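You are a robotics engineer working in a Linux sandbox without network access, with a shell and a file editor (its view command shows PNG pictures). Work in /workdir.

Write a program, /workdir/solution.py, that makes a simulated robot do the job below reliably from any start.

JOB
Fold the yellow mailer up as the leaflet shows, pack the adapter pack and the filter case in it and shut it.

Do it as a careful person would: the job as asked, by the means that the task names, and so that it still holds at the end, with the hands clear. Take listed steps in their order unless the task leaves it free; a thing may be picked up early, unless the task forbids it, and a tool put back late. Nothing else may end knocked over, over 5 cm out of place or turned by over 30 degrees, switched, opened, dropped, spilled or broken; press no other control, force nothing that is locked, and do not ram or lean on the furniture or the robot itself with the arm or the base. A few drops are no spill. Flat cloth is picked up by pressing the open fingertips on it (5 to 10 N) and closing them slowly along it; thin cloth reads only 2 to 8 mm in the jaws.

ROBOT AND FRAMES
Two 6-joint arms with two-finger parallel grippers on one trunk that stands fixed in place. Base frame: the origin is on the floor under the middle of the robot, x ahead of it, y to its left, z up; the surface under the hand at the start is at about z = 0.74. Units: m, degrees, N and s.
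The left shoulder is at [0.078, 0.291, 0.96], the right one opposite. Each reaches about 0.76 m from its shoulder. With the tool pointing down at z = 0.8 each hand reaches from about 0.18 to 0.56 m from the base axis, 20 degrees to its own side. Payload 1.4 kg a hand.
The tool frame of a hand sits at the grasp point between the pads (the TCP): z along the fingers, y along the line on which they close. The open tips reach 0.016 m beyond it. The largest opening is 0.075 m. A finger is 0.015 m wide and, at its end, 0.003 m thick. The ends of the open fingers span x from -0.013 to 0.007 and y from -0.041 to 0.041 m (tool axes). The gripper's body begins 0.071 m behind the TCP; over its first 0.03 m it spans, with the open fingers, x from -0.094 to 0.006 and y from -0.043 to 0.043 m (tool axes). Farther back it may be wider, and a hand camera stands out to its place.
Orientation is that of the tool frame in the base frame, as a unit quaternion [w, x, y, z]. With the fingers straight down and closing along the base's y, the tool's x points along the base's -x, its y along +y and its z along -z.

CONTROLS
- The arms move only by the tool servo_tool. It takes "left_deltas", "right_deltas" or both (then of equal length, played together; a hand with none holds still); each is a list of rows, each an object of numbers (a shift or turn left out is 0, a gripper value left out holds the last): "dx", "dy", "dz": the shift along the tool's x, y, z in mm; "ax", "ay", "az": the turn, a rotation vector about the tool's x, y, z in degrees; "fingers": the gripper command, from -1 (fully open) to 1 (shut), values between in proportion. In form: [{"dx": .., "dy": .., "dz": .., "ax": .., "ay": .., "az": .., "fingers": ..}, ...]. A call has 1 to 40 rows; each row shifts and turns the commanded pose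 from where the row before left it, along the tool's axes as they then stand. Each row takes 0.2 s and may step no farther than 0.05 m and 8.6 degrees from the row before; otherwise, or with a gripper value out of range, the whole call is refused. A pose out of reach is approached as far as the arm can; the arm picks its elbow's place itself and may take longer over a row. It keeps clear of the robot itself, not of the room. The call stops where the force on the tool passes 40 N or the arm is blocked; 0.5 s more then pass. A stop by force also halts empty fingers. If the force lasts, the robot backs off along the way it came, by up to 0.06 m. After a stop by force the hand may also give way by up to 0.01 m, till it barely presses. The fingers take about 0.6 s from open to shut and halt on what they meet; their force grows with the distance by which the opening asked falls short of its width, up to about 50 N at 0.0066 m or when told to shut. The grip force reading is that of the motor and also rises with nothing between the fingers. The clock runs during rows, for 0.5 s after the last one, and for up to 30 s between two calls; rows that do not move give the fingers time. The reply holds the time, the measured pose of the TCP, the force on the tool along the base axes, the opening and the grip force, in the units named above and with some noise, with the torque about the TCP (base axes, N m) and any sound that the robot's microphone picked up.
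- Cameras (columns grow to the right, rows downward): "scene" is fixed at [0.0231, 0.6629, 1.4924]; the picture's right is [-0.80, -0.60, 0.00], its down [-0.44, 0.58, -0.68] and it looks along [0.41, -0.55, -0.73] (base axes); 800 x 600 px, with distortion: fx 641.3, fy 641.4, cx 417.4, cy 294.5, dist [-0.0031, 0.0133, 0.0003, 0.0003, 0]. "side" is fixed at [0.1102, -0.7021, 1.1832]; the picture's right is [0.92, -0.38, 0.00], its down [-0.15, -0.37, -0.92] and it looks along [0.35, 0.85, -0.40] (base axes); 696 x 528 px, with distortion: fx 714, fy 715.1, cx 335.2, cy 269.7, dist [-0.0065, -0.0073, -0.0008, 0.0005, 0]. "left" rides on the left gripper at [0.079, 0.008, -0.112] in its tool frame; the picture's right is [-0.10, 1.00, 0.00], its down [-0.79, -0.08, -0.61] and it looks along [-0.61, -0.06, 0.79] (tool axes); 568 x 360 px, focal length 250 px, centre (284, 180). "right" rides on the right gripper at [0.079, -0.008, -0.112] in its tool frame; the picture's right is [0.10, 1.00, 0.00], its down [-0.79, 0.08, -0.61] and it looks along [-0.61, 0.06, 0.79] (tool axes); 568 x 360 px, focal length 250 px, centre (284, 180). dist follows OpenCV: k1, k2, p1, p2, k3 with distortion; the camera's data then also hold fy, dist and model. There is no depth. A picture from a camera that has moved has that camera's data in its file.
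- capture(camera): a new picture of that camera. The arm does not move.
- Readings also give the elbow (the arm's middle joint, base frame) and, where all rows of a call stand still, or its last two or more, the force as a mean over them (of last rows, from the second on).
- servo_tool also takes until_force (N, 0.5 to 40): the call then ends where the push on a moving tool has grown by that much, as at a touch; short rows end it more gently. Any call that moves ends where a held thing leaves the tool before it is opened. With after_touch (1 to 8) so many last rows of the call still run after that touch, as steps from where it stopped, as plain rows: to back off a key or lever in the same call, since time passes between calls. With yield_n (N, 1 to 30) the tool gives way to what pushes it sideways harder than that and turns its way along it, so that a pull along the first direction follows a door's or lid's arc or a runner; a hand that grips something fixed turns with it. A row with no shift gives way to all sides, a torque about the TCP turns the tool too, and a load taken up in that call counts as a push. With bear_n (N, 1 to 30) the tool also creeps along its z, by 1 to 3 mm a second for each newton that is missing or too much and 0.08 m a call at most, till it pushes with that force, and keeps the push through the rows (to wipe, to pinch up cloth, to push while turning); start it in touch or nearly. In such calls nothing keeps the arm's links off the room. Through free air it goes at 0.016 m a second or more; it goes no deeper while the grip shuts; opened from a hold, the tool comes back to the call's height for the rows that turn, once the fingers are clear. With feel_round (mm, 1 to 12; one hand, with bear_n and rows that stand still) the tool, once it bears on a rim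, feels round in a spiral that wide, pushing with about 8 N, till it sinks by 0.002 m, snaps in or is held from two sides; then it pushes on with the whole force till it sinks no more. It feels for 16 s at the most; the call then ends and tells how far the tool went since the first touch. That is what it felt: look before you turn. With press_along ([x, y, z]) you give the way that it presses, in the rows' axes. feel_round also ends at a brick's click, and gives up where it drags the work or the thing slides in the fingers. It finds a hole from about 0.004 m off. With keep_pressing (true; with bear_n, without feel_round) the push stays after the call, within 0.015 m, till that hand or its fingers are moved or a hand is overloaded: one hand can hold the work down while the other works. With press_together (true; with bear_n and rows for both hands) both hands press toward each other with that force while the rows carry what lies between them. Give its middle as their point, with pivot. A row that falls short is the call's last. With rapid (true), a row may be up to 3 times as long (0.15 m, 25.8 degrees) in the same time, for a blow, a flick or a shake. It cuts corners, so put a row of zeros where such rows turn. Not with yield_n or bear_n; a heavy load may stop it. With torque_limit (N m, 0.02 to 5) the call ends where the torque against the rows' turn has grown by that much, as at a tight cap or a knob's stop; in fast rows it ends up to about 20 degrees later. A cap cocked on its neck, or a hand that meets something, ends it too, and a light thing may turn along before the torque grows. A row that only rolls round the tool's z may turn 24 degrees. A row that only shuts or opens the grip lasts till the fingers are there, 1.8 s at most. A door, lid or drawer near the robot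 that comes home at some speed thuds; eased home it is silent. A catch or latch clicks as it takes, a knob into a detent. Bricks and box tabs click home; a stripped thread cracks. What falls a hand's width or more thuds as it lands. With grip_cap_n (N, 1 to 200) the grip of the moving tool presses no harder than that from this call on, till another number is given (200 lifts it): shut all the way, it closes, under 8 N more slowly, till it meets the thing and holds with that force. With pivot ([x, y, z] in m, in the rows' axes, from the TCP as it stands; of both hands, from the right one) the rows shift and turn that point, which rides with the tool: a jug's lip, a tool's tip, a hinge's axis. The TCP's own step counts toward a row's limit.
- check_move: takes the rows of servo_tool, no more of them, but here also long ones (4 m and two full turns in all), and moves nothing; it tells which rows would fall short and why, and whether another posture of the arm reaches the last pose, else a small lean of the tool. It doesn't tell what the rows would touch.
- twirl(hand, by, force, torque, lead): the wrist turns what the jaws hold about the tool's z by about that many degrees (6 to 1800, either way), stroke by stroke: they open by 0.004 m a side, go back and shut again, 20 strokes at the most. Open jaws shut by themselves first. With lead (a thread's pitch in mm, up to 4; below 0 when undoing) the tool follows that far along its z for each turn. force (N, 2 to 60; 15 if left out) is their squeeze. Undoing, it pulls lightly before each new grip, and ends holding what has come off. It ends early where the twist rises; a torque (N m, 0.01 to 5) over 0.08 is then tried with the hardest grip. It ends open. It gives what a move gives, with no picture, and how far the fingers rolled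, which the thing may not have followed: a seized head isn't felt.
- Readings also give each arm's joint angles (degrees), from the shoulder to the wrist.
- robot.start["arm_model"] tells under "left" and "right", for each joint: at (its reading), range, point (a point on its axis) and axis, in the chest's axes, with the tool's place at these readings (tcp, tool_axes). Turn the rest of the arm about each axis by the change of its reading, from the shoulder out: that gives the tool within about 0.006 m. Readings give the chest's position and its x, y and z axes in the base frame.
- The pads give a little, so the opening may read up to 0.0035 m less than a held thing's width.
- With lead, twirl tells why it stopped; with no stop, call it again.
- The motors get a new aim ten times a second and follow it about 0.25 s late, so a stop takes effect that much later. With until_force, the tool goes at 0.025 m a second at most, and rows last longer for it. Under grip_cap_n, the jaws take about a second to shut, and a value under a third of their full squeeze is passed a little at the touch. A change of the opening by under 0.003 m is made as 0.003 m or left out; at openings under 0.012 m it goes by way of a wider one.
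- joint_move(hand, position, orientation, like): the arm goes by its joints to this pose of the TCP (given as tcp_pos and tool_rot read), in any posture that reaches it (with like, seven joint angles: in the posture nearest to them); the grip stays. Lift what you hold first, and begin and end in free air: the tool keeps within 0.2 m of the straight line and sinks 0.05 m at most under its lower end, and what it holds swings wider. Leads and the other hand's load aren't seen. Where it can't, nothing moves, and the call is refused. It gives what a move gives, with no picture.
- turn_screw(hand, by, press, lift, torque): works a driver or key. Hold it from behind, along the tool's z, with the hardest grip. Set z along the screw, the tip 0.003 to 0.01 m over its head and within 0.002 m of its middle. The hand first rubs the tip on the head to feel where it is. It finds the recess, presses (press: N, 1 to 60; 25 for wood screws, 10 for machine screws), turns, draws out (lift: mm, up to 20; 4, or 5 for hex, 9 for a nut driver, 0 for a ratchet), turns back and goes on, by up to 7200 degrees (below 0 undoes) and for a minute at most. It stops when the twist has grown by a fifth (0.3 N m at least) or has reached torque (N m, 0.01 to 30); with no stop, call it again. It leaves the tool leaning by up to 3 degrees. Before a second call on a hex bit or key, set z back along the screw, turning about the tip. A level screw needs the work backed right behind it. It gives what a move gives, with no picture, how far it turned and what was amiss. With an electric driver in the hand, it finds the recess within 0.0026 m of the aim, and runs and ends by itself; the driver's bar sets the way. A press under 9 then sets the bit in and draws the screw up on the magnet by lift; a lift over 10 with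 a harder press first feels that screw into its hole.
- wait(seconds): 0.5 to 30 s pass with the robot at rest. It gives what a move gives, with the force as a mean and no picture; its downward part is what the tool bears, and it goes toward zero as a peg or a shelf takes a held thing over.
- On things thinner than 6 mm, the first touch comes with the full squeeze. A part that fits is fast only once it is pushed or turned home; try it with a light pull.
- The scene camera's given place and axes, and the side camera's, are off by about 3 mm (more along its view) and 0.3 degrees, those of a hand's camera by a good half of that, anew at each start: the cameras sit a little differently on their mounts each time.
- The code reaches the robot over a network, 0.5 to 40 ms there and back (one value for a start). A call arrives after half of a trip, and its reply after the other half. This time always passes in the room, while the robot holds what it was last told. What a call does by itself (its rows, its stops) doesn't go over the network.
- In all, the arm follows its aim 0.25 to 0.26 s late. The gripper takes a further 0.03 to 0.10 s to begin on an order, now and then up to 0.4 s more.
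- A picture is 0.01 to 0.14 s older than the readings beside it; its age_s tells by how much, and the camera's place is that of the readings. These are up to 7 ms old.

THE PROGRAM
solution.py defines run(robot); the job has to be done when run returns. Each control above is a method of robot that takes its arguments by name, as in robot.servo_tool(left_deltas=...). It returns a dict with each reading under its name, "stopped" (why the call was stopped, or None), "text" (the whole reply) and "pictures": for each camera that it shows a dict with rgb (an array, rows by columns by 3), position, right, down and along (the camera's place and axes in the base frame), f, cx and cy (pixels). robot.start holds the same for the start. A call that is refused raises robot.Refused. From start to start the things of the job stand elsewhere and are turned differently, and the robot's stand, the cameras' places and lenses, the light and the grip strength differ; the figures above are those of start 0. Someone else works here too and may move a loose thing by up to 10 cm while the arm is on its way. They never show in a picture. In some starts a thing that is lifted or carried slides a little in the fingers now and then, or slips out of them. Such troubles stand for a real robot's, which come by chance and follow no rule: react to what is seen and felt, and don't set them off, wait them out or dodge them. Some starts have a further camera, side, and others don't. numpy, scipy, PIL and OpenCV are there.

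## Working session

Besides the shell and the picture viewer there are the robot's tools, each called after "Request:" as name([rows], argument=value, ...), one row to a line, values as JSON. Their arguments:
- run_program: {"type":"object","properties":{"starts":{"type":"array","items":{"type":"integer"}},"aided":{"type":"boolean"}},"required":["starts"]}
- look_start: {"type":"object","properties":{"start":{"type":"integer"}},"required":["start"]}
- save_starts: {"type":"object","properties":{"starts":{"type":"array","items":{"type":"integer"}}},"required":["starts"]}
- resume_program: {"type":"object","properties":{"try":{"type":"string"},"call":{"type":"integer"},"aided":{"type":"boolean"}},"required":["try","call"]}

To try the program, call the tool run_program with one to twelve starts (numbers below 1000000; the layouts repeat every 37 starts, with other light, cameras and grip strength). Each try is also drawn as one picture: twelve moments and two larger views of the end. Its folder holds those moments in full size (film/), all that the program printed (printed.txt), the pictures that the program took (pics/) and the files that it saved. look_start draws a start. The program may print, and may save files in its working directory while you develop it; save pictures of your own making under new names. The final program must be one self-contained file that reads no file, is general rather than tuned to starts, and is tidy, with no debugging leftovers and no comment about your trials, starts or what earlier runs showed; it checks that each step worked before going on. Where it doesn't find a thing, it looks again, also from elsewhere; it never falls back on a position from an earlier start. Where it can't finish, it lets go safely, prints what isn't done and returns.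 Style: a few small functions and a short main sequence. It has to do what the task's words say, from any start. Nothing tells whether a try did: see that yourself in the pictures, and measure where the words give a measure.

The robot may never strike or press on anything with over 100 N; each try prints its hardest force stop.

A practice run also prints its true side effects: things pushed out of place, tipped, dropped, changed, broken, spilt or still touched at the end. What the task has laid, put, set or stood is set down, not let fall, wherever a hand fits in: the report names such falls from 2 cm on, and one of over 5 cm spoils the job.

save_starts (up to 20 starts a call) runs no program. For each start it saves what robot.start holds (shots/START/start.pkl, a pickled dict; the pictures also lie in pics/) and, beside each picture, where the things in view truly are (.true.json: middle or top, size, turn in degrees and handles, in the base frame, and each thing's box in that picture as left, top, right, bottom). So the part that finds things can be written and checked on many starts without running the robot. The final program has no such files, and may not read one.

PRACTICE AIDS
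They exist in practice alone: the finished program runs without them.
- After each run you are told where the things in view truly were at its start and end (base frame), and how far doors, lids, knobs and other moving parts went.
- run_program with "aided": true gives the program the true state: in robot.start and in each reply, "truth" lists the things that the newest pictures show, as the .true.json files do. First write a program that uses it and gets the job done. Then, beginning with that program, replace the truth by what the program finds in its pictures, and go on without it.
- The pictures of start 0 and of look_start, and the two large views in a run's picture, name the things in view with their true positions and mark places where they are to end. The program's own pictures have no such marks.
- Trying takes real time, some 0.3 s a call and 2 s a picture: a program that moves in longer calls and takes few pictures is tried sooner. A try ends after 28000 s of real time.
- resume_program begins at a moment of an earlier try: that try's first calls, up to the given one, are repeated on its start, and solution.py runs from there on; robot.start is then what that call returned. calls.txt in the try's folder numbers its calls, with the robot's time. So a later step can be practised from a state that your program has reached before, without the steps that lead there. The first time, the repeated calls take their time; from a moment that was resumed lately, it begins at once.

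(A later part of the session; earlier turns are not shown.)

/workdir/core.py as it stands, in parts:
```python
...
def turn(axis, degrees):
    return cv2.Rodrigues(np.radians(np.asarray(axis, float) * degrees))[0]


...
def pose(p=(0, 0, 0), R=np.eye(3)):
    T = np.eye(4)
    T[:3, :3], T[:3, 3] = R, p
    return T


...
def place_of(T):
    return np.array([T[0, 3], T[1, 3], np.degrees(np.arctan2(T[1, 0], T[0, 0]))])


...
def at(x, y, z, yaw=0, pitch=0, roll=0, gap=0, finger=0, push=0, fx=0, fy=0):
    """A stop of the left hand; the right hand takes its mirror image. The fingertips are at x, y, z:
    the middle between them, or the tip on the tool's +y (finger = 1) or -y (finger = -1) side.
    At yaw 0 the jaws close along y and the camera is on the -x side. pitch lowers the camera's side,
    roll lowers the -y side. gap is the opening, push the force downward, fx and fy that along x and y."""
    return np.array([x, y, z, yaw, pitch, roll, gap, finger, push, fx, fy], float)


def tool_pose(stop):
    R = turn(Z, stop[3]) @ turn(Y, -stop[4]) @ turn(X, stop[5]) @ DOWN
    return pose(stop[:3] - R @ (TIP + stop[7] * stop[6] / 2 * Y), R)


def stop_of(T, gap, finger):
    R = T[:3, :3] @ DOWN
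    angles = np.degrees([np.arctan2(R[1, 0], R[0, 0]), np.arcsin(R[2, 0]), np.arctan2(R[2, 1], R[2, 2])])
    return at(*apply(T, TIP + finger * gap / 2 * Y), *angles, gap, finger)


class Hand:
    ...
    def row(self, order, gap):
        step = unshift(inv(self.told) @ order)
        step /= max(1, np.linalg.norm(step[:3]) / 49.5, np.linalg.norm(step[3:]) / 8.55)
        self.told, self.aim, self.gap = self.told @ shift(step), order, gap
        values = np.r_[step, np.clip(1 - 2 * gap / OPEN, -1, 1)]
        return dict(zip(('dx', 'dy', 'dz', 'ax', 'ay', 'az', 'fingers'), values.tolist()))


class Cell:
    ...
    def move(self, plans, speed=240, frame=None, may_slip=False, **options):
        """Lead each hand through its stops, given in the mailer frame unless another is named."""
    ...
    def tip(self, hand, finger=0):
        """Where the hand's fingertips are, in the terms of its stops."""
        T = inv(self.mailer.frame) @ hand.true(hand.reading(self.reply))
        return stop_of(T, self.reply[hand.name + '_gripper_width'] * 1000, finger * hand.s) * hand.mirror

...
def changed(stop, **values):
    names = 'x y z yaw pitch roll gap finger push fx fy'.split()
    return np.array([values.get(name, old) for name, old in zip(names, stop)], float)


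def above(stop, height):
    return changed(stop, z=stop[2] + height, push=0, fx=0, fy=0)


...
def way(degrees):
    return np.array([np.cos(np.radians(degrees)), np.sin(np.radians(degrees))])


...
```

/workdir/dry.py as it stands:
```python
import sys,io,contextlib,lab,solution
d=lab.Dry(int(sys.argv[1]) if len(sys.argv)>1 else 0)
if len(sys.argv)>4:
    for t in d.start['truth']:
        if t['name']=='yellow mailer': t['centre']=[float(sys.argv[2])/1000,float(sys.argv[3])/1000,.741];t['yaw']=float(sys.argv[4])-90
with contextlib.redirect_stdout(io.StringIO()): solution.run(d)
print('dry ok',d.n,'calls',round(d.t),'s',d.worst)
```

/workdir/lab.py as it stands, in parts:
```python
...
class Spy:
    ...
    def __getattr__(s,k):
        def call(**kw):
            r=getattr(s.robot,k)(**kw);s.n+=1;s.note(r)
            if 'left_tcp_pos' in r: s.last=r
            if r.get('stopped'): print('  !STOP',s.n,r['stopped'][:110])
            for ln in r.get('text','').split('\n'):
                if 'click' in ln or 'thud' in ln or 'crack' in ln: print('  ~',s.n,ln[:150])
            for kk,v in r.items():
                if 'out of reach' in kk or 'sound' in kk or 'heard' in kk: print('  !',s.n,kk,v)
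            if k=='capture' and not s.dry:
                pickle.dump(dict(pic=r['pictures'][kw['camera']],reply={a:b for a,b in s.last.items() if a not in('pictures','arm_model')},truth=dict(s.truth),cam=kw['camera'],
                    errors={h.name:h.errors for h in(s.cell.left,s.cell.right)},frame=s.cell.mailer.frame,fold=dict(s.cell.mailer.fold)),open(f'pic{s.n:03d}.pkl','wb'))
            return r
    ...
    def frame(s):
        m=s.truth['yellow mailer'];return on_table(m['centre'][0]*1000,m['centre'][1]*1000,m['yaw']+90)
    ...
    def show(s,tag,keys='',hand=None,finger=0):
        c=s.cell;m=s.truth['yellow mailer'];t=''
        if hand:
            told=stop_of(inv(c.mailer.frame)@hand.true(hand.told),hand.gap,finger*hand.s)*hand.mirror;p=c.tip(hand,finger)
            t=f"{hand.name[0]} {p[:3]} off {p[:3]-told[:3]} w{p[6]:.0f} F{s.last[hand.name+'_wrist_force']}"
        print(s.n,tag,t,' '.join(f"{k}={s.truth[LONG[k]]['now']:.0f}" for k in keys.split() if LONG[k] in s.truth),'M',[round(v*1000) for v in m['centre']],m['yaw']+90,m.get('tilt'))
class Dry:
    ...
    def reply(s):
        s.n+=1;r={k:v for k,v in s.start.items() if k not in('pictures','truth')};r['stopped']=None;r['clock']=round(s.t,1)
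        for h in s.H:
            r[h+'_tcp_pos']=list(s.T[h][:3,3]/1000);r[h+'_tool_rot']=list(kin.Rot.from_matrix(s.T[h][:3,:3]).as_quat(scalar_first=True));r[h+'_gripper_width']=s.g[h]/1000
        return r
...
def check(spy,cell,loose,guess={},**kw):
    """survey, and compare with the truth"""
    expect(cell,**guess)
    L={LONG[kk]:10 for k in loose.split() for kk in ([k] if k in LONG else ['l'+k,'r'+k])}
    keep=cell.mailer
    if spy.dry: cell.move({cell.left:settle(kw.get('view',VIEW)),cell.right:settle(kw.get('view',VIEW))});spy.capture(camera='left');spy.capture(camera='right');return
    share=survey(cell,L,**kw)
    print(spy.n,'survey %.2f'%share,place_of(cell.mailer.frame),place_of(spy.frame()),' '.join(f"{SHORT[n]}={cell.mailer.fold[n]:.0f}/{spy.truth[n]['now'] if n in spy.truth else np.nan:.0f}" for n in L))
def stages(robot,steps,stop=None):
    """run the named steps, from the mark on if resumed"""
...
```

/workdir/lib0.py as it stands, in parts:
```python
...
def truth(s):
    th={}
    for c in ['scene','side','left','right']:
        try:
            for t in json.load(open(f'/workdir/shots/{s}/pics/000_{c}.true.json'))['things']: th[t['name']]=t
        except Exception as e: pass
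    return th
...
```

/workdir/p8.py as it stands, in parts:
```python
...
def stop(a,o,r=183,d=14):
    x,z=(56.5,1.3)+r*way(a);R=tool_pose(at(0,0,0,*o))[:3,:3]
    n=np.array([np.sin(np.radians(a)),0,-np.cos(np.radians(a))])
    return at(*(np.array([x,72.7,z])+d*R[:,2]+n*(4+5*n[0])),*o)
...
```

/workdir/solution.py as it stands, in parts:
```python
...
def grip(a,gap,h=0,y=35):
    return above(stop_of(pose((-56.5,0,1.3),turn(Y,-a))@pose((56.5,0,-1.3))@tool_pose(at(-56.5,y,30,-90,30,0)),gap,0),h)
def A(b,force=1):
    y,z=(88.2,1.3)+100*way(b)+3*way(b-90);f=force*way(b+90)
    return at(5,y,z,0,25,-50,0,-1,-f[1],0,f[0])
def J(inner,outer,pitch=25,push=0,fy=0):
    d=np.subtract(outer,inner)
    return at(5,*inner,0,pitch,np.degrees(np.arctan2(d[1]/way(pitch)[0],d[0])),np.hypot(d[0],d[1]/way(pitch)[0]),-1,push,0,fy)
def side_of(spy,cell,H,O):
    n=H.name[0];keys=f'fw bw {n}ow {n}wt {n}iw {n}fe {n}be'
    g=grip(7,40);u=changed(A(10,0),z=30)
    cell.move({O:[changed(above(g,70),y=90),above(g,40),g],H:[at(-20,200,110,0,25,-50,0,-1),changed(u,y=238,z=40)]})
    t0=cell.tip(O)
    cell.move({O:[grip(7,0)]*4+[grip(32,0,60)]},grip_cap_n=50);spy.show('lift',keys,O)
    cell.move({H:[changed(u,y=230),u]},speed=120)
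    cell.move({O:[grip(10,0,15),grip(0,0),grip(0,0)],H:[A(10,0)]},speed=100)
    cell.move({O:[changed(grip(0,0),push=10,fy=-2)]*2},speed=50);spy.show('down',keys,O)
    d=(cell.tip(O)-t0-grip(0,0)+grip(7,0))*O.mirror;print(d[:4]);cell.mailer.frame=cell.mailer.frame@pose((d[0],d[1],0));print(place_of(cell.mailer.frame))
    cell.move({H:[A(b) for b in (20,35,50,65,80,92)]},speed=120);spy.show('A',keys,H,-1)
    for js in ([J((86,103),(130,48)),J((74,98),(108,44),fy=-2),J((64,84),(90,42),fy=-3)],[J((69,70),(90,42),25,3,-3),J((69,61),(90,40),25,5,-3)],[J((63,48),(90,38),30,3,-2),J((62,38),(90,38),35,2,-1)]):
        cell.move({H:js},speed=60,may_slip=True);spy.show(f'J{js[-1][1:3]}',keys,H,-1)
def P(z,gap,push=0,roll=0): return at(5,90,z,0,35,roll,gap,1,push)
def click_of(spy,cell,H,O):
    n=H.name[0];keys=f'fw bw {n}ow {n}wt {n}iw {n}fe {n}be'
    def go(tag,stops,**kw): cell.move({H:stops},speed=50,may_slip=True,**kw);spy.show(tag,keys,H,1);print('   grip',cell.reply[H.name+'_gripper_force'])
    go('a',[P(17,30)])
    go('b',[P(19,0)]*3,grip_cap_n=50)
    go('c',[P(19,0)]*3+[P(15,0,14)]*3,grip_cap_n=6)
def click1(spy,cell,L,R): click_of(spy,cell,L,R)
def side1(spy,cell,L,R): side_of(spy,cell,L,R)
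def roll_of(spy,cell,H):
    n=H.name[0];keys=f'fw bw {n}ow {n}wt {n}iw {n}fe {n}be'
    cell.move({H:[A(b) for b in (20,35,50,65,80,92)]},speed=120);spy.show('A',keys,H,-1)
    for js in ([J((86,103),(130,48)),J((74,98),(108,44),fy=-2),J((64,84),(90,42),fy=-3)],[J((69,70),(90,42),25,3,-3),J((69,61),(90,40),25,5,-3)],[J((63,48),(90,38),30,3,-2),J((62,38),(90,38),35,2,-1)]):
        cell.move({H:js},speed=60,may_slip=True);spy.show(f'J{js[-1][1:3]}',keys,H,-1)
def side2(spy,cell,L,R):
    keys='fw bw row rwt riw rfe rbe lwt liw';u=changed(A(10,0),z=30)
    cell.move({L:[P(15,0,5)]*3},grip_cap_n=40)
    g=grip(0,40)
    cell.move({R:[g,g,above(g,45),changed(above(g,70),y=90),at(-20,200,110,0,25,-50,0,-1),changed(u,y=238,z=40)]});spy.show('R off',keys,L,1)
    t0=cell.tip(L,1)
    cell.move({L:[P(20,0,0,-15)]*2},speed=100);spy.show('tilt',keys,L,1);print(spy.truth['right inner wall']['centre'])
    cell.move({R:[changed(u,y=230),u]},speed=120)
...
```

```bash
cd /workdir && python - <<'E'
s=open('solution.py').read()
a=s.index("def A(b,force=1):")
s=s[:a]+'''def A(b,force=1):
    y,z=(88.2,1.3)+100*way(b)+3*way(b-90);f=force*way(b+90)
    return at(np.interp(b,[10,90],[0,-12]),y,z,0,np.interp(b,[10,90],[25,38]),-50,0,-1,-f[1],0,f[0])
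def J(inner,outer,push=0,fy=0,x=-12,pitch=38):
    d=np.subtract(outer,inner)
    return at(x,*inner,0,pitch,np.degrees(np.arctan2(d[1]/way(pitch)[0],d[0])),np.hypot(d[0],d[1]/way(pitch)[0]),-1,push,0,fy)
def P(z,gap,push=0): return at(0,90,z,0,35,0,gap,1,push)
def rolled(stop,a):
    return stop_of(pose((0,90,0),turn(X,-a))@pose((0,-90,0))@tool_pose(stop),stop[6],stop[7])
def roll_of(spy,cell,H):
    n=H.name[0];keys=f'fw bw {n}ow {n}wt {n}iw {n}fe {n}be {n}lw'
    cell.move({H:[A(b) for b in (20,35,50,65,80,92)]},speed=120);spy.show('A',keys,H,-1)
    for js in ([J((86,103),(130,52)),J((74,98),(108,48),fy=-2),J((64,84),(90,46),fy=-3)],[J((69,70),(90,45),3,-3),J((69,61),(90,42),5,-3)],[J((63,48),(90,39),3,-2,-8),J((62,38),(90,38),2,-1,-4,36)]):
        cell.move({H:js},speed=60,may_slip=True);spy.show(f'J{js[-1][1:3]}',keys,H,-1)
    def go(tag,stops,**kw): cell.move({H:stops},speed=50,may_slip=True,**kw);spy.show(tag,keys,H,1);print('   grip',cell.reply[H.name+'_gripper_force'])
    go('a',[P(17,30)])
    for cap,push in ((6,14),(10,20),(16,28)):
        go('b',[P(19,0)]*3,grip_cap_n=50)
        cell.mailer.frame=cell.mailer.frame@pose((0,H.s*(cell.tip(H,1)[1]-90),0))
        go('c',[P(19,0)]*3+[P(15,0,push)]*3,grip_cap_n=cap)
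        if 'click' in str(cell.reply.get('heard')): break
def side1(spy,cell,H,O):
    n=H.name[0];keys=f'fw bw {n}ow {n}wt {n}iw {n}fe {n}be'
    g=grip(7,40);u=changed(A(10,0),z=30)
    cell.move({O:[changed(above(g,70),y=90),above(g,40),g],H:[at(-20,200,110,0,25,-50,0,-1),changed(u,y=238,z=40)]})
    t0=cell.tip(O)
    cell.move({O:[grip(7,0)]*4+[grip(32,0,60)]},grip_cap_n=50);spy.show('lift',keys,O)
    cell.move({H:[changed(u,y=230),u]},speed=120)
    cell.move({O:[grip(10,0,15),grip(0,0),grip(0,0)],H:[A(10,0)]},speed=100)
    cell.move({O:[changed(grip(0,0),push=14,fy=-2)]*2},speed=50);spy.show('down',keys,O)
    d=(cell.tip(O)-t0-grip(0,0)+grip(7,0))*O.mirror;print(d[:4]);cell.mailer.frame=cell.mailer.frame@pose((d[0],d[1],0));print(place_of(cell.mailer.frame))
    roll_of(spy,cell,H)
def side2(spy,cell,L,R):
    keys='fw bw row rwt riw rfe rbe lwt liw';u=changed(A(10,0),z=30)
    cell.move({L:[P(15,0,5)]*3},grip_cap_n=40)
    g=grip(0,40)
    cell.move({R:[g,g,above(g,45),changed(above(g,70),y=90),at(-20,200,110,0,25,-50,0,-1),changed(u,y=238,z=40)]});spy.show('R off',keys,L,1)
    t0=cell.tip(L,1)
    cell.move({L:[rolled(P(17,0),15)]*2},speed=100);spy.show('tilt',keys,L,1);print(spy.truth['right inner wall']['centre'])
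    cell.move({R:[changed(u,y=230),u]},speed=120)
    cell.move({L:[rolled(P(15,0),-3)]*3,R:[A(10,0)]},speed=100)
    cell.move({L:[changed(rolled(P(15,0),-3),push=16)]*2},speed=50);spy.show('down',keys,L,1);print(t0[:6],cell.tip(L,1)[:6],place_of(cell.mailer.frame))
    roll_of(spy,cell,R)
def let_go(spy,cell,L,R):
    cell.move({L:[P(17,25)]*2,R:[P(17,25)]*2},may_slip=True)
    cell.move({L:[P(17,25),changed(P(90,25),x=-25)],R:[P(17,25),changed(P(90,25),x=-25)]},may_slip=True)
    check(spy,cell,'bw lid lw tf',dict(fw=90,fe=90,be=90,ow=90,wt=82,iw=98))
def run(robot): stages(robot,[cal,caught,front,back1,back2,ears1,ears2,side1,side2,let_go])
'''
open('solution.py','w').write(s)
s=open('lab.py').read()
s=s.replace("""            for kk,v in r.items():
                if 'out of reach' in kk or 'sound' in kk or 'heard' in kk: print('  !',s.n,kk,v)
""","")
open('lab.py','w').write(s)
E
CARD="roll_of side2 side1" python dry.py 0 2>&1 | tail -22
```

```text
!! 1 cal 6 grip,arm,shelf,limL,limR [  inf 139.8 172.    2.7  15.1] rows [0 0 0 0 0] [19. 16. 92. 72. 90. 19.]
  card 80 side1 116 r:fw=-8@2 / 9
  card 82 side1 118 r:fw=-7@3 / 5
  card 83 side1 119 r:fw=-15@1 / 3
  card 85 roll_of 103 l:lbe=3@7 / 7
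  card 86 roll_of 103 l:lfe=3@2 / 2
  card 87 roll_of 103 l:lfe=-19@1 / 6
!! 94 go 104 grip,arm,shelf,limL,limR [26.7 34.7  6.2 23.5 56.3] rows [0 0 9 9 0] [ 14.  17. 152. -10. 102.  20.]
  card 95 side2 124 l:fw=-6@0 l:lfe=-18@1 / 3
  card 96 side2 126 r:fw=-15@0 / 19
  card 97 side2 128 l:lfe=-10@0 / 2
  card 99 side2 130 l:lfe=-17@1 / 4
  card 100 side2 131 l:lfe=-21@1 l:fw=-5@3 / 4
  card 102 roll_of 103 r:rbe=3@7 / 7
  card 103 roll_of 103 r:rfe=4@2 / 2
  card 104 roll_of 103 r:rfe=-18@2 / 6
dry ok 116 calls 267 s [11.  16.2  6.2  2.7 15.1]
```

Request:
resume_program(try="runs/053_start0", call=100, aided=true)

```text
start 0: the program ran to its end; ended at 313 s after 38 calls; force stops 0; side effects: none; picture: runs/058_start0/film.png
truly, at the start (base frame, m): yellow mailer middle [0.395, 0.176, 0.741], turned -80.0 degrees; adapter pack middle [0.385, -0.105, 0.753], turned -3.0 degrees; yellow mailer inside top [0.399, 0.177, 0.743], turned -80.0 degrees; filter case middle [0.379, -0.195, 0.752], turned -3.0 degrees; goods tray middle [0.382, -0.15, 0.746], turned -3.0 degrees; yellow mailer right inner wall middle [0.427, -0.007, 0.741], turned to 0.0 degrees (shut 90.0, open 0.0); yellow mailer right front ear middle [0.33, 0.053, 0.741], turned to -0.0 degrees (shut 90.0, open 0.0); yellow mailer right wall top middle [0.422, 0.026, 0.741], turned to 0.0 degrees (shut 90.0, open 0.0); yellow mailer right outer wall middle [0.416, 0.059, 0.741], turned to -0.0 degrees (shut 90.0, open 0.0); yellow mailer front wall middle [0.309, 0.161, 0.741], turned to 0.0 degrees (shut 90.0, open 0.0); yellow mailer left front ear middle [0.291, 0.269, 0.741], turned to -0.0 degrees (shut 90.0, open 0.0); yellow mailer left outer wall middle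 [0.374, 0.293, 0.741], turned to -0.0 degrees (shut 90.0, open 0.0); yellow mailer right back ear middle [0.498, 0.083, 0.741], turned to 0.0 degrees (shut 90.0, open 0.0); yellow mailer back wall middle [0.481, 0.191, 0.741], turned to -0.0 degrees (shut 90.0, open 0.0); yellow mailer left wall top middle [0.368, 0.327, 0.741], turned to 0.0 degrees (shut 90.0, open 0.0); yellow mailer left inner wall middle [0.362, 0.359, 0.741], turned to 0.0 degrees (shut 90.0, open 0.0)
truly, at the end (base frame, m): yellow mailer middle [0.305, 0.143, 0.798], turned -97.0 degrees; adapter pack middle [0.384, -0.105, 0.753], turned -3.0 degrees; yellow mailer inside top [0.306, 0.143, 0.794], turned -97.0 degrees; filter case middle [0.379, -0.195, 0.752], turned -3.0 degrees; yellow mailer right front ear middle [0.323, 0.055, 0.83], turned to 89.5 degrees (shut 90.0, open 0.0); yellow mailer right wall top middle [0.356, 0.051, 0.799], turned to 80.2 degrees (shut 90.0, open 0.0); yellow mailer left front ear middle [0.344, 0.224, 0.83], turned to 89.5 degrees (shut 90.0, open 0.0); yellow mailer right outer wall middle [0.325, 0.052, 0.799], turned to 89.6 degrees (shut 90.0, open 0.0); yellow mailer right inner wall middle [0.327, 0.059, 0.799], turned to 99.0 degrees (shut 90.0, open 0.0); yellow mailer front wall middle [0.334, 0.14, 0.856], turned to 89.1 degrees (shut 90.0, open 0.0); yellow mailer left outer wall middle [0.346, 0.227, 0.799], turned to 89.6 degrees (shut 90.0, open 0.0); yellow mailer left inner wall middle [0.347, 0.22, 0.799], turned to 97.8 degrees (shut 90.0, open 0.0); yellow mailer right back ear middle [0.324, 0.055, 0.767], turned to 89.5 degrees (shut 90.0, open 0.0); yellow mailer left wall top middle [0.376, 0.22, 0.799], turned to 81.5 degrees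 (shut 90.0, open 0.0); yellow mailer left back ear middle [0.345, 0.224, 0.767], turned to 89.5 degrees (shut 90.0, open 0.0); yellow mailer right lid wing middle [0.409, 0.03, 0.742], turned to 0.1 degrees (shut 90.0, open 0.0)
truly, parts that move: yellow mailer right inner wall turns from 90 (shut) to 0 (open) degrees: 0 at the start, 0 to 110.9 on the way, 99 at the end; yellow mailer right front ear turns from 90 (shut) to 0 (open) degrees: -0 at the start, -0 to 90.1 on the way, 89.5 at the end; yellow mailer right wall top turns from 90 (shut) to 0 (open) degrees: 0 at the start, -0.4 to 99.5 on the way, 80.2 at the end; yellow mailer right outer wall turns from 90 (shut) to 0 (open) degrees: -0 at the start, -0 to 90.4 on the way, 89.6 at the end; yellow mailer front wall turns from 90 (shut) to 0 (open) degrees: 0 at the start, 0 to 90.9 on the way, 89.1 at the end; yellow mailer left front ear turns from 90 (shut) to 0 (open) degrees: -0 at the start, -0 to 90 on the way, 89.5 at the end; yellow mailer left outer wall turns from 90 (shut) to 0 (open) degrees: -0 at the start, -0 to 90.4 on the way, 89.6 at the end; yellow mailer right back ear turns from 90 (shut) to 0 (open) degrees: 0 at the start, 0 to 90.1 on the way, 89.5 at the end
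0.9 18.5] off [14.6 -2.   8.4] w9 F[-6.3, -1.6, 17.6] fw=90 bw=88 row=2 rwt=2 riw=2 rfe=87 rbe=85 lwt=79 liw=102 M [396, 170, 743] 10.0 1
119 tilt l [ 7.2 96.5 18.9] off [7.2 2.1 2.5] w9 F[-0.1, 0.3, 2.4] fw=90 bw=88 row=2 rwt=1 riw=1 rfe=87 rbe=85 lwt=79 liw=102 M [397, 176, 765] 10.0 15
[0.428, 0.0, 0.817]
  ~ 121 heard: click, click
122 down l [ 5.  90.9 17.6] off [32.9 -6.7 16.7] w9 F[-1.9, 2.0, 20.8] fw=90 bw=88 row=16 rwt=9 riw=8 rfe=87 rbe=85 lwt=80 liw=101 M [400, 172, 741] 11.0 0
[ 5.6 90.9 18.5 -0.1 36.5 -0.9] [ 5.  90.9 17.6 -1.4 36.8  2.7] [394.3 165.6  10.4]
123 A r [-11.   88.7 101. ] off [ 1.3  2.2 -1.5] w0 F[-0.7, -1.6, -1.2] fw=90 bw=88 row=87 rwt=6 riw=5 rfe=89 rbe=89 rlw=0 M [400, 172, 741] 11.0 0
124 J[64. 84.] r [-8.7 64.7 86.2] off [ 4.   2.9 -0. ] w55 F[-0.2, -4.5, 3.6] fw=90 bw=88 row=90 rwt=39 riw=12 rfe=90 rbe=90 rlw=0 M [400, 172, 741] 11.0 0
125 J[69. 61.] r [-6.  68.5 64.3] off [12.8 -3.1 12.2] w32 F[2.3, 1.1, -1.1] fw=90 bw=88 row=90 rwt=88 riw=8 rfe=90 rbe=90 rlw=0 M [400, 173, 741] 11.0 0
126 J[62. 38.] r [ 3.4 60.7 42. ] off [ 9.9 -0.4  6.2] w27 F[-2.7, -7.3, 6.7] fw=90 bw=88 row=90 rwt=100 riw=40 rfe=90 rbe=90 rlw=0 M [400, 173, 741] 11.0 0
127 a r [ 5.8 89.4 20.8] off [ 5.8 -0.6  3.8] w28 F[-4.3, -5.9, 4.6] fw=90 bw=88 row=90 rwt=99 riw=58 rfe=90 rbe=90 rlw=0 M [400, 173, 741] 11.0 0
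   grip 1.4
128 b r [ 6.4 91.  22.4] off [6.4 1.  3.4] w9 F[-2.9, -1.1, 2.5] fw=89 bw=86 row=90 rwt=69 riw=111 rfe=90 rbe=90 rlw=0 M [400, 173, 741] 11.0 0
   grip 26.5
129 c r [ 3.8 91.8 17.5] off [ 26.6 -12.9  22.2] w9 F[-2.2, 1.2, 20.8] fw=89 bw=86 row=90 rwt=70 riw=110 rfe=90 rbe=90 rlw=0 M [400, 173, 741] 11.0 0
   grip 26.5
130 b r [ 6.7 90.  22.2] off [ 6.7 -0.   3.2] w9 F[-3.0, -3.0, 0.5] fw=89 bw=86 row=90 rwt=70 riw=110 rfe=90 rbe=90 rlw=0 M [400, 173, 741] 11.0 0
   grip 27.0
131 c r [ 1.4 93.9 14.4] off [ 34.3 -17.4  26.7] w9 F[-5.1, -1.4, 26.1] fw=89 bw=86 row=90 rwt=72 riw=108 rfe=90 rbe=90 rlw=0 M [400, 173, 741] 11.0 0
   grip 27.1
132 b r [ 6.4 89.7 22.1] off [ 6.4 -0.3  3.1] w9 F[1.5, 1.9, -0.1] fw=89 bw=86 row=90 rwt=72 riw=108 rfe=90 rbe=90 rlw=0 M [400, 173, 741] 11.0 0
   grip 27.0
133 c r [-0.5 95.4  9.2] off [ 46.1 -24.8  30.9] w9 F[-0.6, 3.0, 24.8] fw=89 bw=86 row=90 rwt=74 riw=106 rfe=90 rbe=90 rlw=0 M [400, 173, 741] 11.0 0
   grip 27.1
MARK side2 call 133 t=308.4
  ~ 136 heard: click, click
138 survey 0.03 [395.1 146.5  13.7] [305. 143.  -7.] bw=92/88 lid=-2/0 llw=1/0 rlw=-1/0 tf=-1/-1
MARK let_go call 138 t=313.1
```

```bash
cd /workdir && head -40 runs/058_start0/printed.txt; tail -42 runs/058_start0/calls.txt | cut -c1-200
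```

```text
resumed at ears2 100
102 lift r [-75.3  36.9  80.9] off [-3.6  1.9 -4.7] w2 F[1.2, 1.3, 0.1] fw=59 bw=90 low=0 lwt=-0 liw=0 lfe=85 lbe=86 M [391, 174, 794] 11.0 1
105 down r [-61.2  43.3  27.1] off [ 7.2 -4.3 12.5] w2 F[1.5, -4.5, 19.6] fw=91 bw=90 low=9 lwt=8 liw=7 lfe=85 lbe=86 M [395, 168, 742] 10.0 0
[-3.6 -8.6 -3.2 -1.4]
[394.6 164.1  10.4]
106 A l [-11.5  88.5 101.1] off [ 1.3  1.8 -0.9] w0 F[0.9, 3.3, -1.4] fw=91 bw=89 low=87 lwt=7 liw=5 lfe=89 lbe=89 llw=0 M [395, 168, 742] 10.0 0
107 J[64. 84.] l [-11.3  62.7  87.2] off [2.5 0.3 1.6] w56 F[-3.0, 0.4, 5.1] fw=91 bw=89 low=90 lwt=40 liw=12 lfe=90 lbe=90 llw=0 M [395, 168, 742] 10.0 0
108 J[69. 61.] l [-14.1  65.7  62.8] off [ 2.6 -3.9  6.4] w37 F[2.7, 2.9, 1.0] fw=91 bw=89 low=90 lwt=91 liw=10 lfe=90 lbe=90 llw=0 M [395, 168, 741] 10.0 0
109 J[62. 38.] l [ 0.6 62.3 40. ] off [7.4 1.2 3.5] w26 F[-2.8, 1.8, 2.8] fw=91 bw=89 low=90 lwt=99 liw=45 lfe=90 lbe=90 llw=0 M [395, 168, 741] 10.0 0
110 a l [ 4.2 90.  19.5] off [ 4.2 -0.   2.5] w30 F[-1.5, 0.1, 4.0] fw=91 bw=89 low=90 lwt=99 liw=57 lfe=90 lbe=90 llw=0 M [395, 168, 741] 10.0 0
   grip 1.2
111 b l [ 4.3 91.1 20.6] off [4.3 1.1 1.6] w9 F[0.2, -0.9, 0.8] fw=91 bw=88 low=90 lwt=73 liw=107 lfe=90 lbe=90 llw=0 M [395, 169, 741] 10.0 0
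   grip 35.1
112 c l [ 1.6 91.5 16.7] off [26.9 -6.6 14.8] w9 F[-4.3, -2.5, 23.6] fw=90 bw=88 low=90 lwt=74 liw=106 lfe=90 lbe=90 llw=0 M [395, 169, 741] 10.0 0
   grip 35.1
113 b l [ 5.2 90.3 20.7] off [5.2 0.3 1.7] w9 F[-4.4, -2.8, 2.4] fw=90 bw=88 low=90 lwt=74 liw=106 lfe=90 lbe=90 llw=0 M [395, 169, 741] 10.0 0
   grip 35.4
114 c l [-1.6 92.6 14.3] off [34.9 -9.1 17.2] w9 F[-2.9, -1.4, 22.8] fw=90 bw=88 low=90 lwt=75 liw=105 lfe=90 lbe=90 llw=0 M [395, 169, 741] 10.0 0
   grip 35.5
115 b l [ 5.2 90.2 20.6] off [5.2 0.2 1.6] w9 F[0.3, -2.1, -2.9] fw=90 bw=88 low=90 lwt=75 liw=105 lfe=90 lbe=90 llw=0 M [395, 169, 741] 10.0 0
   grip 35.0
116 c l [-3.5 93.4 12.4] off [ 48.  -13.   21.1] w9 F[-0.9, -3.4, 25.8] fw=90 bw=88 low=90 lwt=76 liw=104 lfe=90 lbe=90 llw=0 M [395, 169, 741] 10.0 0
   grip 35.4
MARK side1 call 116 t=274.0
118 R off l [ 5.6 90.9 18.5] off [14.6 -2.   8.4] w9 F[-6.3, -1.6, 17.6] fw=90 bw=88 row=2 rwt=2 riw=2 rfe=87 rbe=85 lwt=79 liw=102 M [396, 170, 743] 10.0 1
119 tilt l [ 7.2 96.5 18.9] off [7.2 2.1 2.5] w9 F[-0.1, 0.3, 2.4] fw=90 bw=88 row=2 rwt=1 riw=1 rfe=87 rbe=85 lwt=79 liw=102 M [397, 176, 765] 10.0 15
[0.428, 0.0, 0.817]
  ~ 121 heard: click, click
122 down l [ 5.  90.9 17.6] off [32.9 -6.7 16.7] w9 F[-1.9, 2.0, 20.8] fw=90 bw=88 row=16 rwt=9 riw=8 rfe=87 rbe=85 lwt=80 liw=101 M [400, 172, 741] 11.0 0
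[ 5.6 90.9 18.5 -0.1 36.5 -0.9] [ 5.  90.9 17.6 -1.4 36.8  2.7] [394.3 165.6  10.4]
123 A r [-11.   88.7 101. ] off [ 1.3  2.2 -1.5] w0 F[-0.7, -1.6, -1.2] fw=90 bw=88 row=87 rwt=6 riw=5 rfe=89 rbe=89 rlw=0 M [400, 172, 741] 11.0 0
124 J[64. 84.] r [-8.7 64.7 86.2] off [ 4.   2.9 -0. ] w55 F[-0.2, -4.5, 3.6] fw=90 bw=88 row=90 rwt=39 riw=12 rfe=90 rbe=90 rlw=0 M [400, 172, 741] 11.0 0
125 J[69. 61.] r [-6.  68.5 64.3] off [12.8 -3.1 12.2] w32 F[2.3, 1.1, -1.1] fw=90 bw=88 row=90 rwt=88 riw=8 rfe=90 rbe=90 rlw=0 M [400, 173, 741] 11.0 0
126 J[62. 38.] r [ 3.4 60.7 42. ] off [ 9.9 -0.4  6.2] w27 F[-2.7, -7.3, 6.7] fw=90 bw=88 row=90 rwt=100 riw=40 rfe=90 rbe=90 rlw=0 M [400, 173, 741] 11.0 0
127 a r [ 5.8 89.4 20.8] off [ 5.8 -0.6  3.8] w28 F[-4.3, -5.9, 4.6] fw=90 bw=88 row=90 rwt=99 riw=58 rfe=90 rbe=90 rlw=0 M [400, 173, 741] 11.0 0
   grip 1.4
128 b r [ 6.4 91.  22.4] off [6.4 1.  3.4] w9 F[-2.9, -1.1, 2.5] fw=89 bw=86 row=90 rwt=69 riw=111 rfe=90 rbe=90 rlw=0 M [400, 173, 741] 11.0 0
   grip 26.5
129 c r [ 3.8 91.8 17.5] off [ 26.6 -12.9  22.2] w9 F[-2.2, 1.2, 20.8] fw=89 bw=86 row=90 rwt=70 riw=110 rfe=90 rbe=90 rlw=0 M [400, 173, 741] 11.0 0
   grip 26.5
97 239.2 s servo_tool
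98 241.5 s servo_tool
99 241.6 s capture
100 241.6 s capture
101 244.0 s servo_tool
102 247.2 s servo_tool
103 248.3 s servo_tool
104 250.1 s servo_tool
105 251.4 s servo_tool
106 254.1 s servo_tool
107 256.6 s servo_tool
108 258.0 s servo_tool
109 260.0 s servo_tool
110 261.1 s servo_tool
111 262.5 s servo_tool
112 264.9 s servo_tool
113 266.6 s servo_tool
114 269.2 s servo_tool
115 271.2 s servo_tool
116 274.0 s servo_tool
117 275.9 s servo_tool
118 280.2 s servo_tool
119 281.4 s servo_tool
120 282.5 s servo_tool
121 284.1 s servo_tool
122 285.6 s servo_tool
123 288.3 s servo_tool
124 290.5 s servo_tool
125 291.8 s servo_tool
126 293.8 s servo_tool
127 295.4 s servo_tool
128 296.7 s servo_tool
129 299.1 s servo_tool
130 300.9 s servo_tool
131 303.5 s servo_tool
132 305.4 s servo_tool
133 308.4 s servo_tool
134 309.6 s servo_tool
135 310.8 s servo_tool
136 313.1 s servo_tool
137 313.2 s capture
138 313.2 s capture
```

View /workdir/runs/058_start0/film.png

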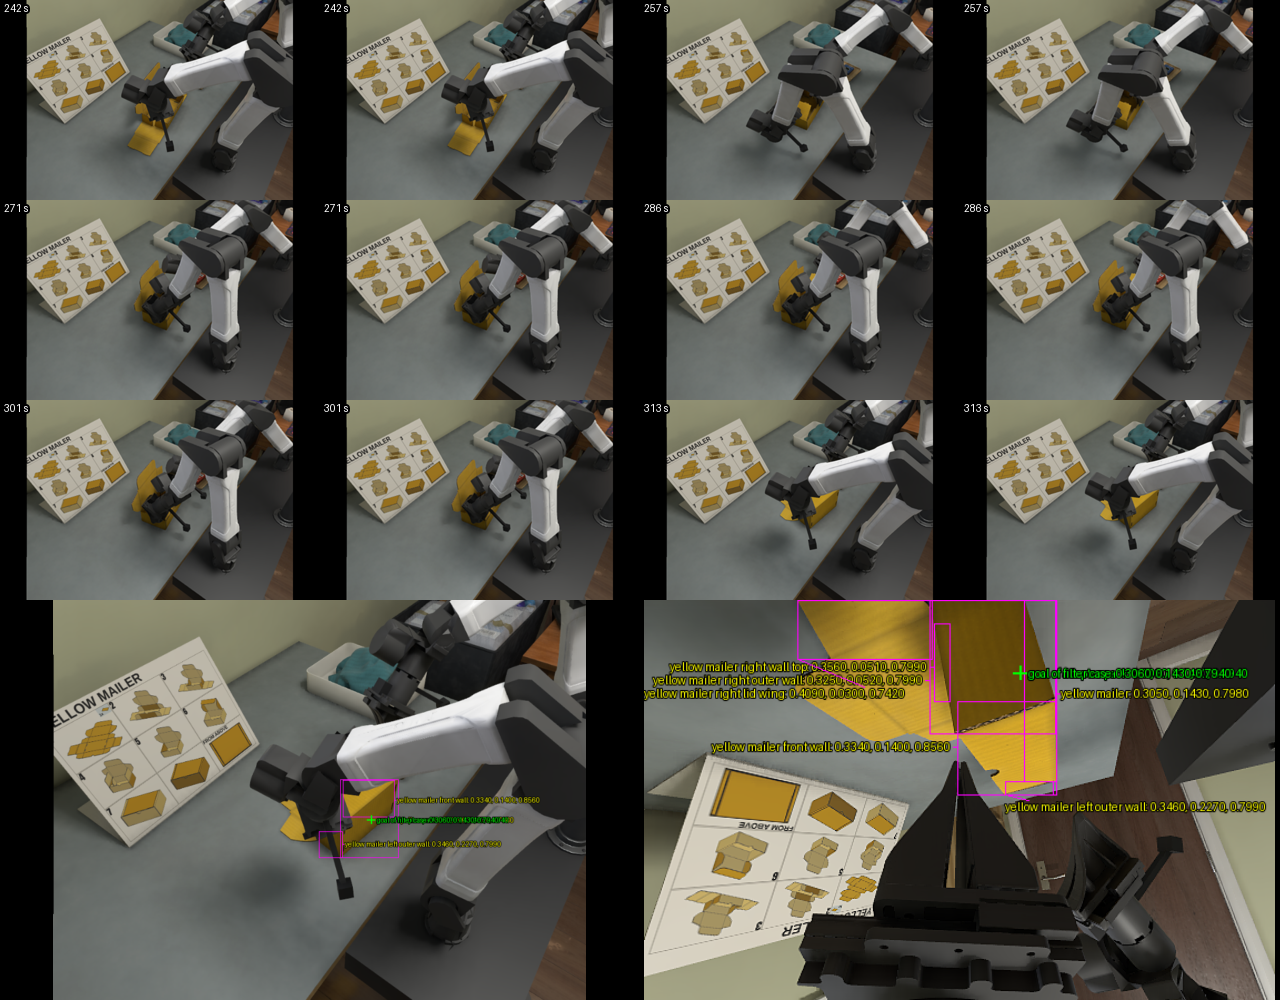

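```bash
cd /workdir && python - <<'E'
s=open('core.py').read()
s=s.replace("""        step /= max(1, np.linalg.norm(step[:3]) / 49.5, np.linalg.norm(step[3:]) / 8.55)
""","""        step = np.round(step / max(1, np.linalg.norm(step[:3]) / 49.5, np.linalg.norm(step[3:]) / 8.55), 2)
""")
open('core.py','w').write(s)
s=open('solution.py').read()
open('old/s058.py','w').write(s)
s=s.replace("""    go('a',[P(17,30)])
""","""    go('a',[P(17,30)])
    if EXP: return
""")
s=s.replace("def run(robot): stages(robot,[cal,caught,front,back1,back2,ears1,ears2,side1,side2,let_go])","""EXP=1
def exp(spy,cell,H,O):
    keys='low lwt liw'
    def go(tag,stops,**kw): cell.move({H:stops},speed=50,may_slip=True,**kw);spy.show(tag,keys,H,1);print('   grip',cell.reply[H.name+'_gripper_force'],cell.reply['clock'],kw)
    go('b',[P(19,0)]*3,grip_cap_n=50);print(cell.reply['text'])
    go('w',[P(19,0)]*3)
    go('c',[P(19,0)]*3,grip_cap_n=6);print(cell.reply['text'])
    go('c2',[P(19,0)]*3,grip_cap_n=200)
    go('c',[P(19,0)]*3,grip_cap_n=6)
    go('p',[P(19,8)]*3,grip_cap_n=200)
    go('c2',[P(19,0)]*3,grip_cap_n=200)
    go('p',[P(19,8)]*3)
    go('d',[P(15,8,14)]*3)
def run(robot): stages(robot,[cal,caught,front,back1,back2,ears1,ears2,side1,exp])""")
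open('solution.py','w').write(s)
E
python dry.py 0 2>&1 | tail -2
```

```text
!! 1 cal 6 grip,arm,shelf,limL,limR [  inf 139.8 172.    2.7  15.1] rows [0 0 0 0 0] [19. 16. 92. 72. 90. 19.]
dry ok 97 calls 229 s [11.  16.1 27.5  2.7 15.1]
```

Request:
resume_program(try="runs/053_start0", call=100, aided=true)

```text
start 0: the program ran to its end; ended at 272 s after 19 calls; force stops 0; side effects: mailer front is still touched; mailer left side is still touched; mailer left inner is still touched; picture: runs/059_start0/film.png
truly, at the start (base frame, m): yellow mailer middle [0.395, 0.176, 0.741], turned -80.0 degrees; adapter pack middle [0.385, -0.105, 0.753], turned -3.0 degrees; yellow mailer inside top [0.399, 0.177, 0.743], turned -80.0 degrees; filter case middle [0.379, -0.195, 0.752], turned -3.0 degrees; goods tray middle [0.382, -0.15, 0.746], turned -3.0 degrees; yellow mailer right inner wall middle [0.427, -0.007, 0.741], turned to 0.0 degrees (shut 90.0, open 0.0); yellow mailer right front ear middle [0.33, 0.053, 0.741], turned to -0.0 degrees (shut 90.0, open 0.0); yellow mailer right wall top middle [0.422, 0.026, 0.741], turned to 0.0 degrees (shut 90.0, open 0.0); yellow mailer right outer wall middle [0.416, 0.059, 0.741], turned to -0.0 degrees (shut 90.0, open 0.0); yellow mailer front wall middle [0.309, 0.161, 0.741], turned to 0.0 degrees (shut 90.0, open 0.0); yellow mailer left front ear middle [0.291, 0.269, 0.741], turned to -0.0 degrees (shut 90.0, open 0.0); yellow mailer left outer wall middle [0.374, 0.293, 0.741], turned to -0.0 degrees (shut 90.0, open 0.0); yellow mailer right back ear middle [0.498, 0.083, 0.741], turned to 0.0 degrees (shut 90.0, open 0.0); yellow mailer back wall middle [0.481, 0.191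, 0.741], turned to -0.0 degrees (shut 90.0, open 0.0); yellow mailer left wall top middle [0.368, 0.327, 0.741], turned to 0.0 degrees (shut 90.0, open 0.0); yellow mailer left inner wall middle [0.362, 0.359, 0.741], turned to 0.0 degrees (shut 90.0, open 0.0)
truly, at the end (base frame, m): yellow mailer middle [0.393, 0.17, 0.741], turned -80.0 degrees; adapter pack middle [0.384, -0.106, 0.753], turned -3.0 degrees; yellow mailer inside top [0.397, 0.171, 0.743], turned -80.0 degrees; filter case middle [0.379, -0.195, 0.752], turned -3.0 degrees; yellow mailer left inner wall middle [0.378, 0.251, 0.774], turned to 107.9 degrees (shut 90.0, open 0.0); yellow mailer left outer wall middle [0.377, 0.257, 0.772], turned to 90.0 degrees (shut 90.0, open 0.0); yellow mailer left front ear middle [0.347, 0.249, 0.77], turned to 89.6 degrees (shut 90.0, open 0.0); yellow mailer left wall top middle [0.378, 0.254, 0.804], turned to 72.3 degrees (shut 90.0, open 0.0); yellow mailer left back ear middle [0.409, 0.26, 0.771], turned to 89.6 degrees (shut 90.0, open 0.0); yellow mailer front wall middle [0.338, 0.16, 0.772], turned to 90.7 degrees (shut 90.0, open 0.0); yellow mailer right front ear middle [0.378, 0.08, 0.77], turned to 87.0 degrees (shut 90.0, open 0.0); yellow mailer right back ear middle [0.44, 0.09, 0.771], turned to 85.0 degrees (shut 90.0, open 0.0); yellow mailer back wall middle [0.449, 0.18, 0.772], turned to 89.3 degrees (shut 90.0, open 0.0); yellow mailer left lid wing middle [0.432, 0.279, 0.858], turned to 0.3 degrees (shut 90.0, open 0.0); yellow mailer right outer wall middle [0.414, 0.053, 0.742], turned to 1.7 degrees (shut 90.0, open 0.0); yellow mailer right wall top middle [0.42, 0.02, 0.744], turned to 1.8 degrees (shut 90.0, open 0.0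)
truly, parts that move: yellow mailer right inner wall turns from 90 (shut) to 0 (open) degrees: 0 at the start, 0 to 0.3 on the way, 0.3 at the end; yellow mailer right front ear turns from 90 (shut) to 0 (open) degrees: -0 at the start, -0 to 87 on the way, 87 at the end; yellow mailer right wall top turns from 90 (shut) to 0 (open) degrees: 0 at the start, -0.4 to 1.8 on the way, 1.8 at the end; yellow mailer right outer wall turns from 90 (shut) to 0 (open) degrees: -0 at the start, -0 to 4.3 on the way, 1.7 at the end; yellow mailer front wall turns from 90 (shut) to 0 (open) degrees: 0 at the start, 0 to 91.2 on the way, 90.7 at the end; yellow mailer left front ear turns from 90 (shut) to 0 (open) degrees: -0 at the start, -0 to 90.1 on the way, 89.6 at the end; yellow mailer left outer wall turns from 90 (shut) to 0 (open) degrees: -0 at the start, -0 to 90.4 on the way, 90 at the end; yellow mailer right back ear turns from 90 (shut) to 0 (open) degrees: 0 at the start, 0 to 85.1 on the way, 85 at the end
0.6, -4.2, 18.1]
right_mean force: [0.81, -5.25, 18.27]
right_torque: [-0.12, -0.03, -0.03]
right_gripper_width: 0.0023
right_gripper_force: 49.9
right_joint angles: [51.7, 49.3, 0.0, 80.5, 28.8, 64.6, -38.2]
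right_elbow: [0.197, -0.127, 1.1323]
left joints allow a turn about the tool's z of: [40.0, -100.0]
chest position: [-0.0001, -0.0003, 0.9599]
chest axes: [[1.0, 0.0, 0.0002], [0.0, 1.0, 0.0003], [-0.0002, -0.0003, 1.0]]
112 w l [ 4.1 91.3 20.7] off [4.1 1.3 1.7] w9 F[-1.5, -1.1, 2.8] low=90 lwt=71 liw=110 M [393, 170, 742] 10.0 0
   grip 50.2 263.1 {}
113 c l [ 4.  91.6 20.9] off [4.  1.6 1.9] w9 F[2.2, -1.3, -0.4] low=90 lwt=71 liw=109 M [393, 170, 742] 10.0 0
   grip 8.4 264.2 {'grip_cap_n': 6}
clock: 264.2
left_tcp_pos: [0.375, 0.2542, 0.769]
left_tool_rot: [0.287, -0.064, 0.955, 0.032]
left_wrist_force: [2.2, -1.3, -0.4]
left_mean force: [2.08, -0.85, 0.51]
left_torque: [0.05, 0.08, -0.05]
left_gripper_width: 0.0094
left_gripper_force: 8.4
left_joint angles: [12.4, 17.5, 0.0, 145.4, -14.4, 102.3, 16.6]
left_elbow: [0.1569, 0.279, 1.212]
right_tcp_pos: [0.3339, 0.1221, 0.7893]
right_tool_rot: [-0.155, 0.706, -0.649, -0.236]
right_wrist_force: [1.3, -5.2, 19.1]
right_mean force: [0.97, -5.11, 18.79]
right_torque: [-0.07, 0.01, -0.04]
right_gripper_width: 0.0023
right_gripper_force: 49.7
right_joint angles: [51.7, 49.3, 0.0, 80.5, 28.8, 64.6, -38.2]
right_elbow: [0.1961, -0.1272, 1.1319]
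left joints allow a turn about the tool's z of: [40.0, -100.0]
chest position: [-0.0001, -0.0003, 0.9599]
chest axes: [[1.0, 0.0, 0.0002], [0.0, 1.0, 0.0002], [-0.0002, -0.0002, 1.0]]
114 c2 l [ 3.9 91.2 20.7] off [3.9 1.2 1.7] w9 F[1.5, -1.8, 3.8] low=90 lwt=71 liw=109 M [393, 170, 742] 10.0 0
   grip 50.4 265.4 {'grip_cap_n': 200}
115 c l [ 4.1 92.1 20.8] off [4.1 2.1 1.8] w9 F[-1.3, -1.5, 2.5] low=90 lwt=71 liw=109 M [393, 170, 742] 10.0 0
   grip 8.0 266.6 {'grip_cap_n': 6}
116 p l [ 3.5 90.4 21. ] off [3.5 0.4 2. ] w9 F[-1.6, 1.8, 2.6] low=90 lwt=72 liw=108 M [393, 170, 742] 10.0 0
   grip 7.9 267.7 {'grip_cap_n': 200}
117 c2 l [ 4.1 91.9 21.4] off [4.1 1.9 2.3] w9 F[4.0, -2.3, 2.1] low=90 lwt=71 liw=109 M [393, 170, 742] 10.0 0
   grip 50.0 268.9 {'grip_cap_n': 200}
118 p l [ 3.5 90.  21. ] off [ 3.5 -0.   2. ] w9 F[-3.3, 1.7, 6.9] low=90 lwt=72 liw=108 M [393, 170, 742] 10.0 0
   grip 49.7 270.0 {}
119 d l [ 0.6 92.1 16. ] off [25.5 -5.6 13.8] w9 F[-4.9, 1.3, 25.6] low=90 lwt=72 liw=108 M [393, 170, 741] 10.0 0
   grip 49.7 271.6 {}
MARK exp call 119 t=271.6
```

```bash
cd /workdir && cp old/s058.py solution.py && python - <<'E'
s=open('solution.py').read()
s=s.replace("""        go('b',[P(19,0)]*3,grip_cap_n=50)
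""","""        go('b',[P(19,0)]*4,grip_cap_n=200)
""")
s=s.replace("""        if 'click' in str(cell.reply.get('heard')): break
""","""        if 'click' in str(cell.reply.get('heard')): break
        go('o',[P(19,14)]*2)
""")
s=s.replace("grip_cap_n=50","grip_cap_n=200").replace("grip_cap_n=40","grip_cap_n=200")
s=s.replace("changed(P(90,25),x=-25)","changed(P(100,25),x=-25)")
open('solution.py','w').write(s)
E
python dry.py 0 2>&1 | tail -2
```

```text
!! 96 go 104 grip,arm,shelf,limL,limR [26.7 34.6  6.2 23.5 56.3] rows [0 0 8 8 0] [ 14.  17. 152. -10. 102.  20.]
dry ok 122 calls 276 s [11.  16.1  6.2  2.7 15.1]
```

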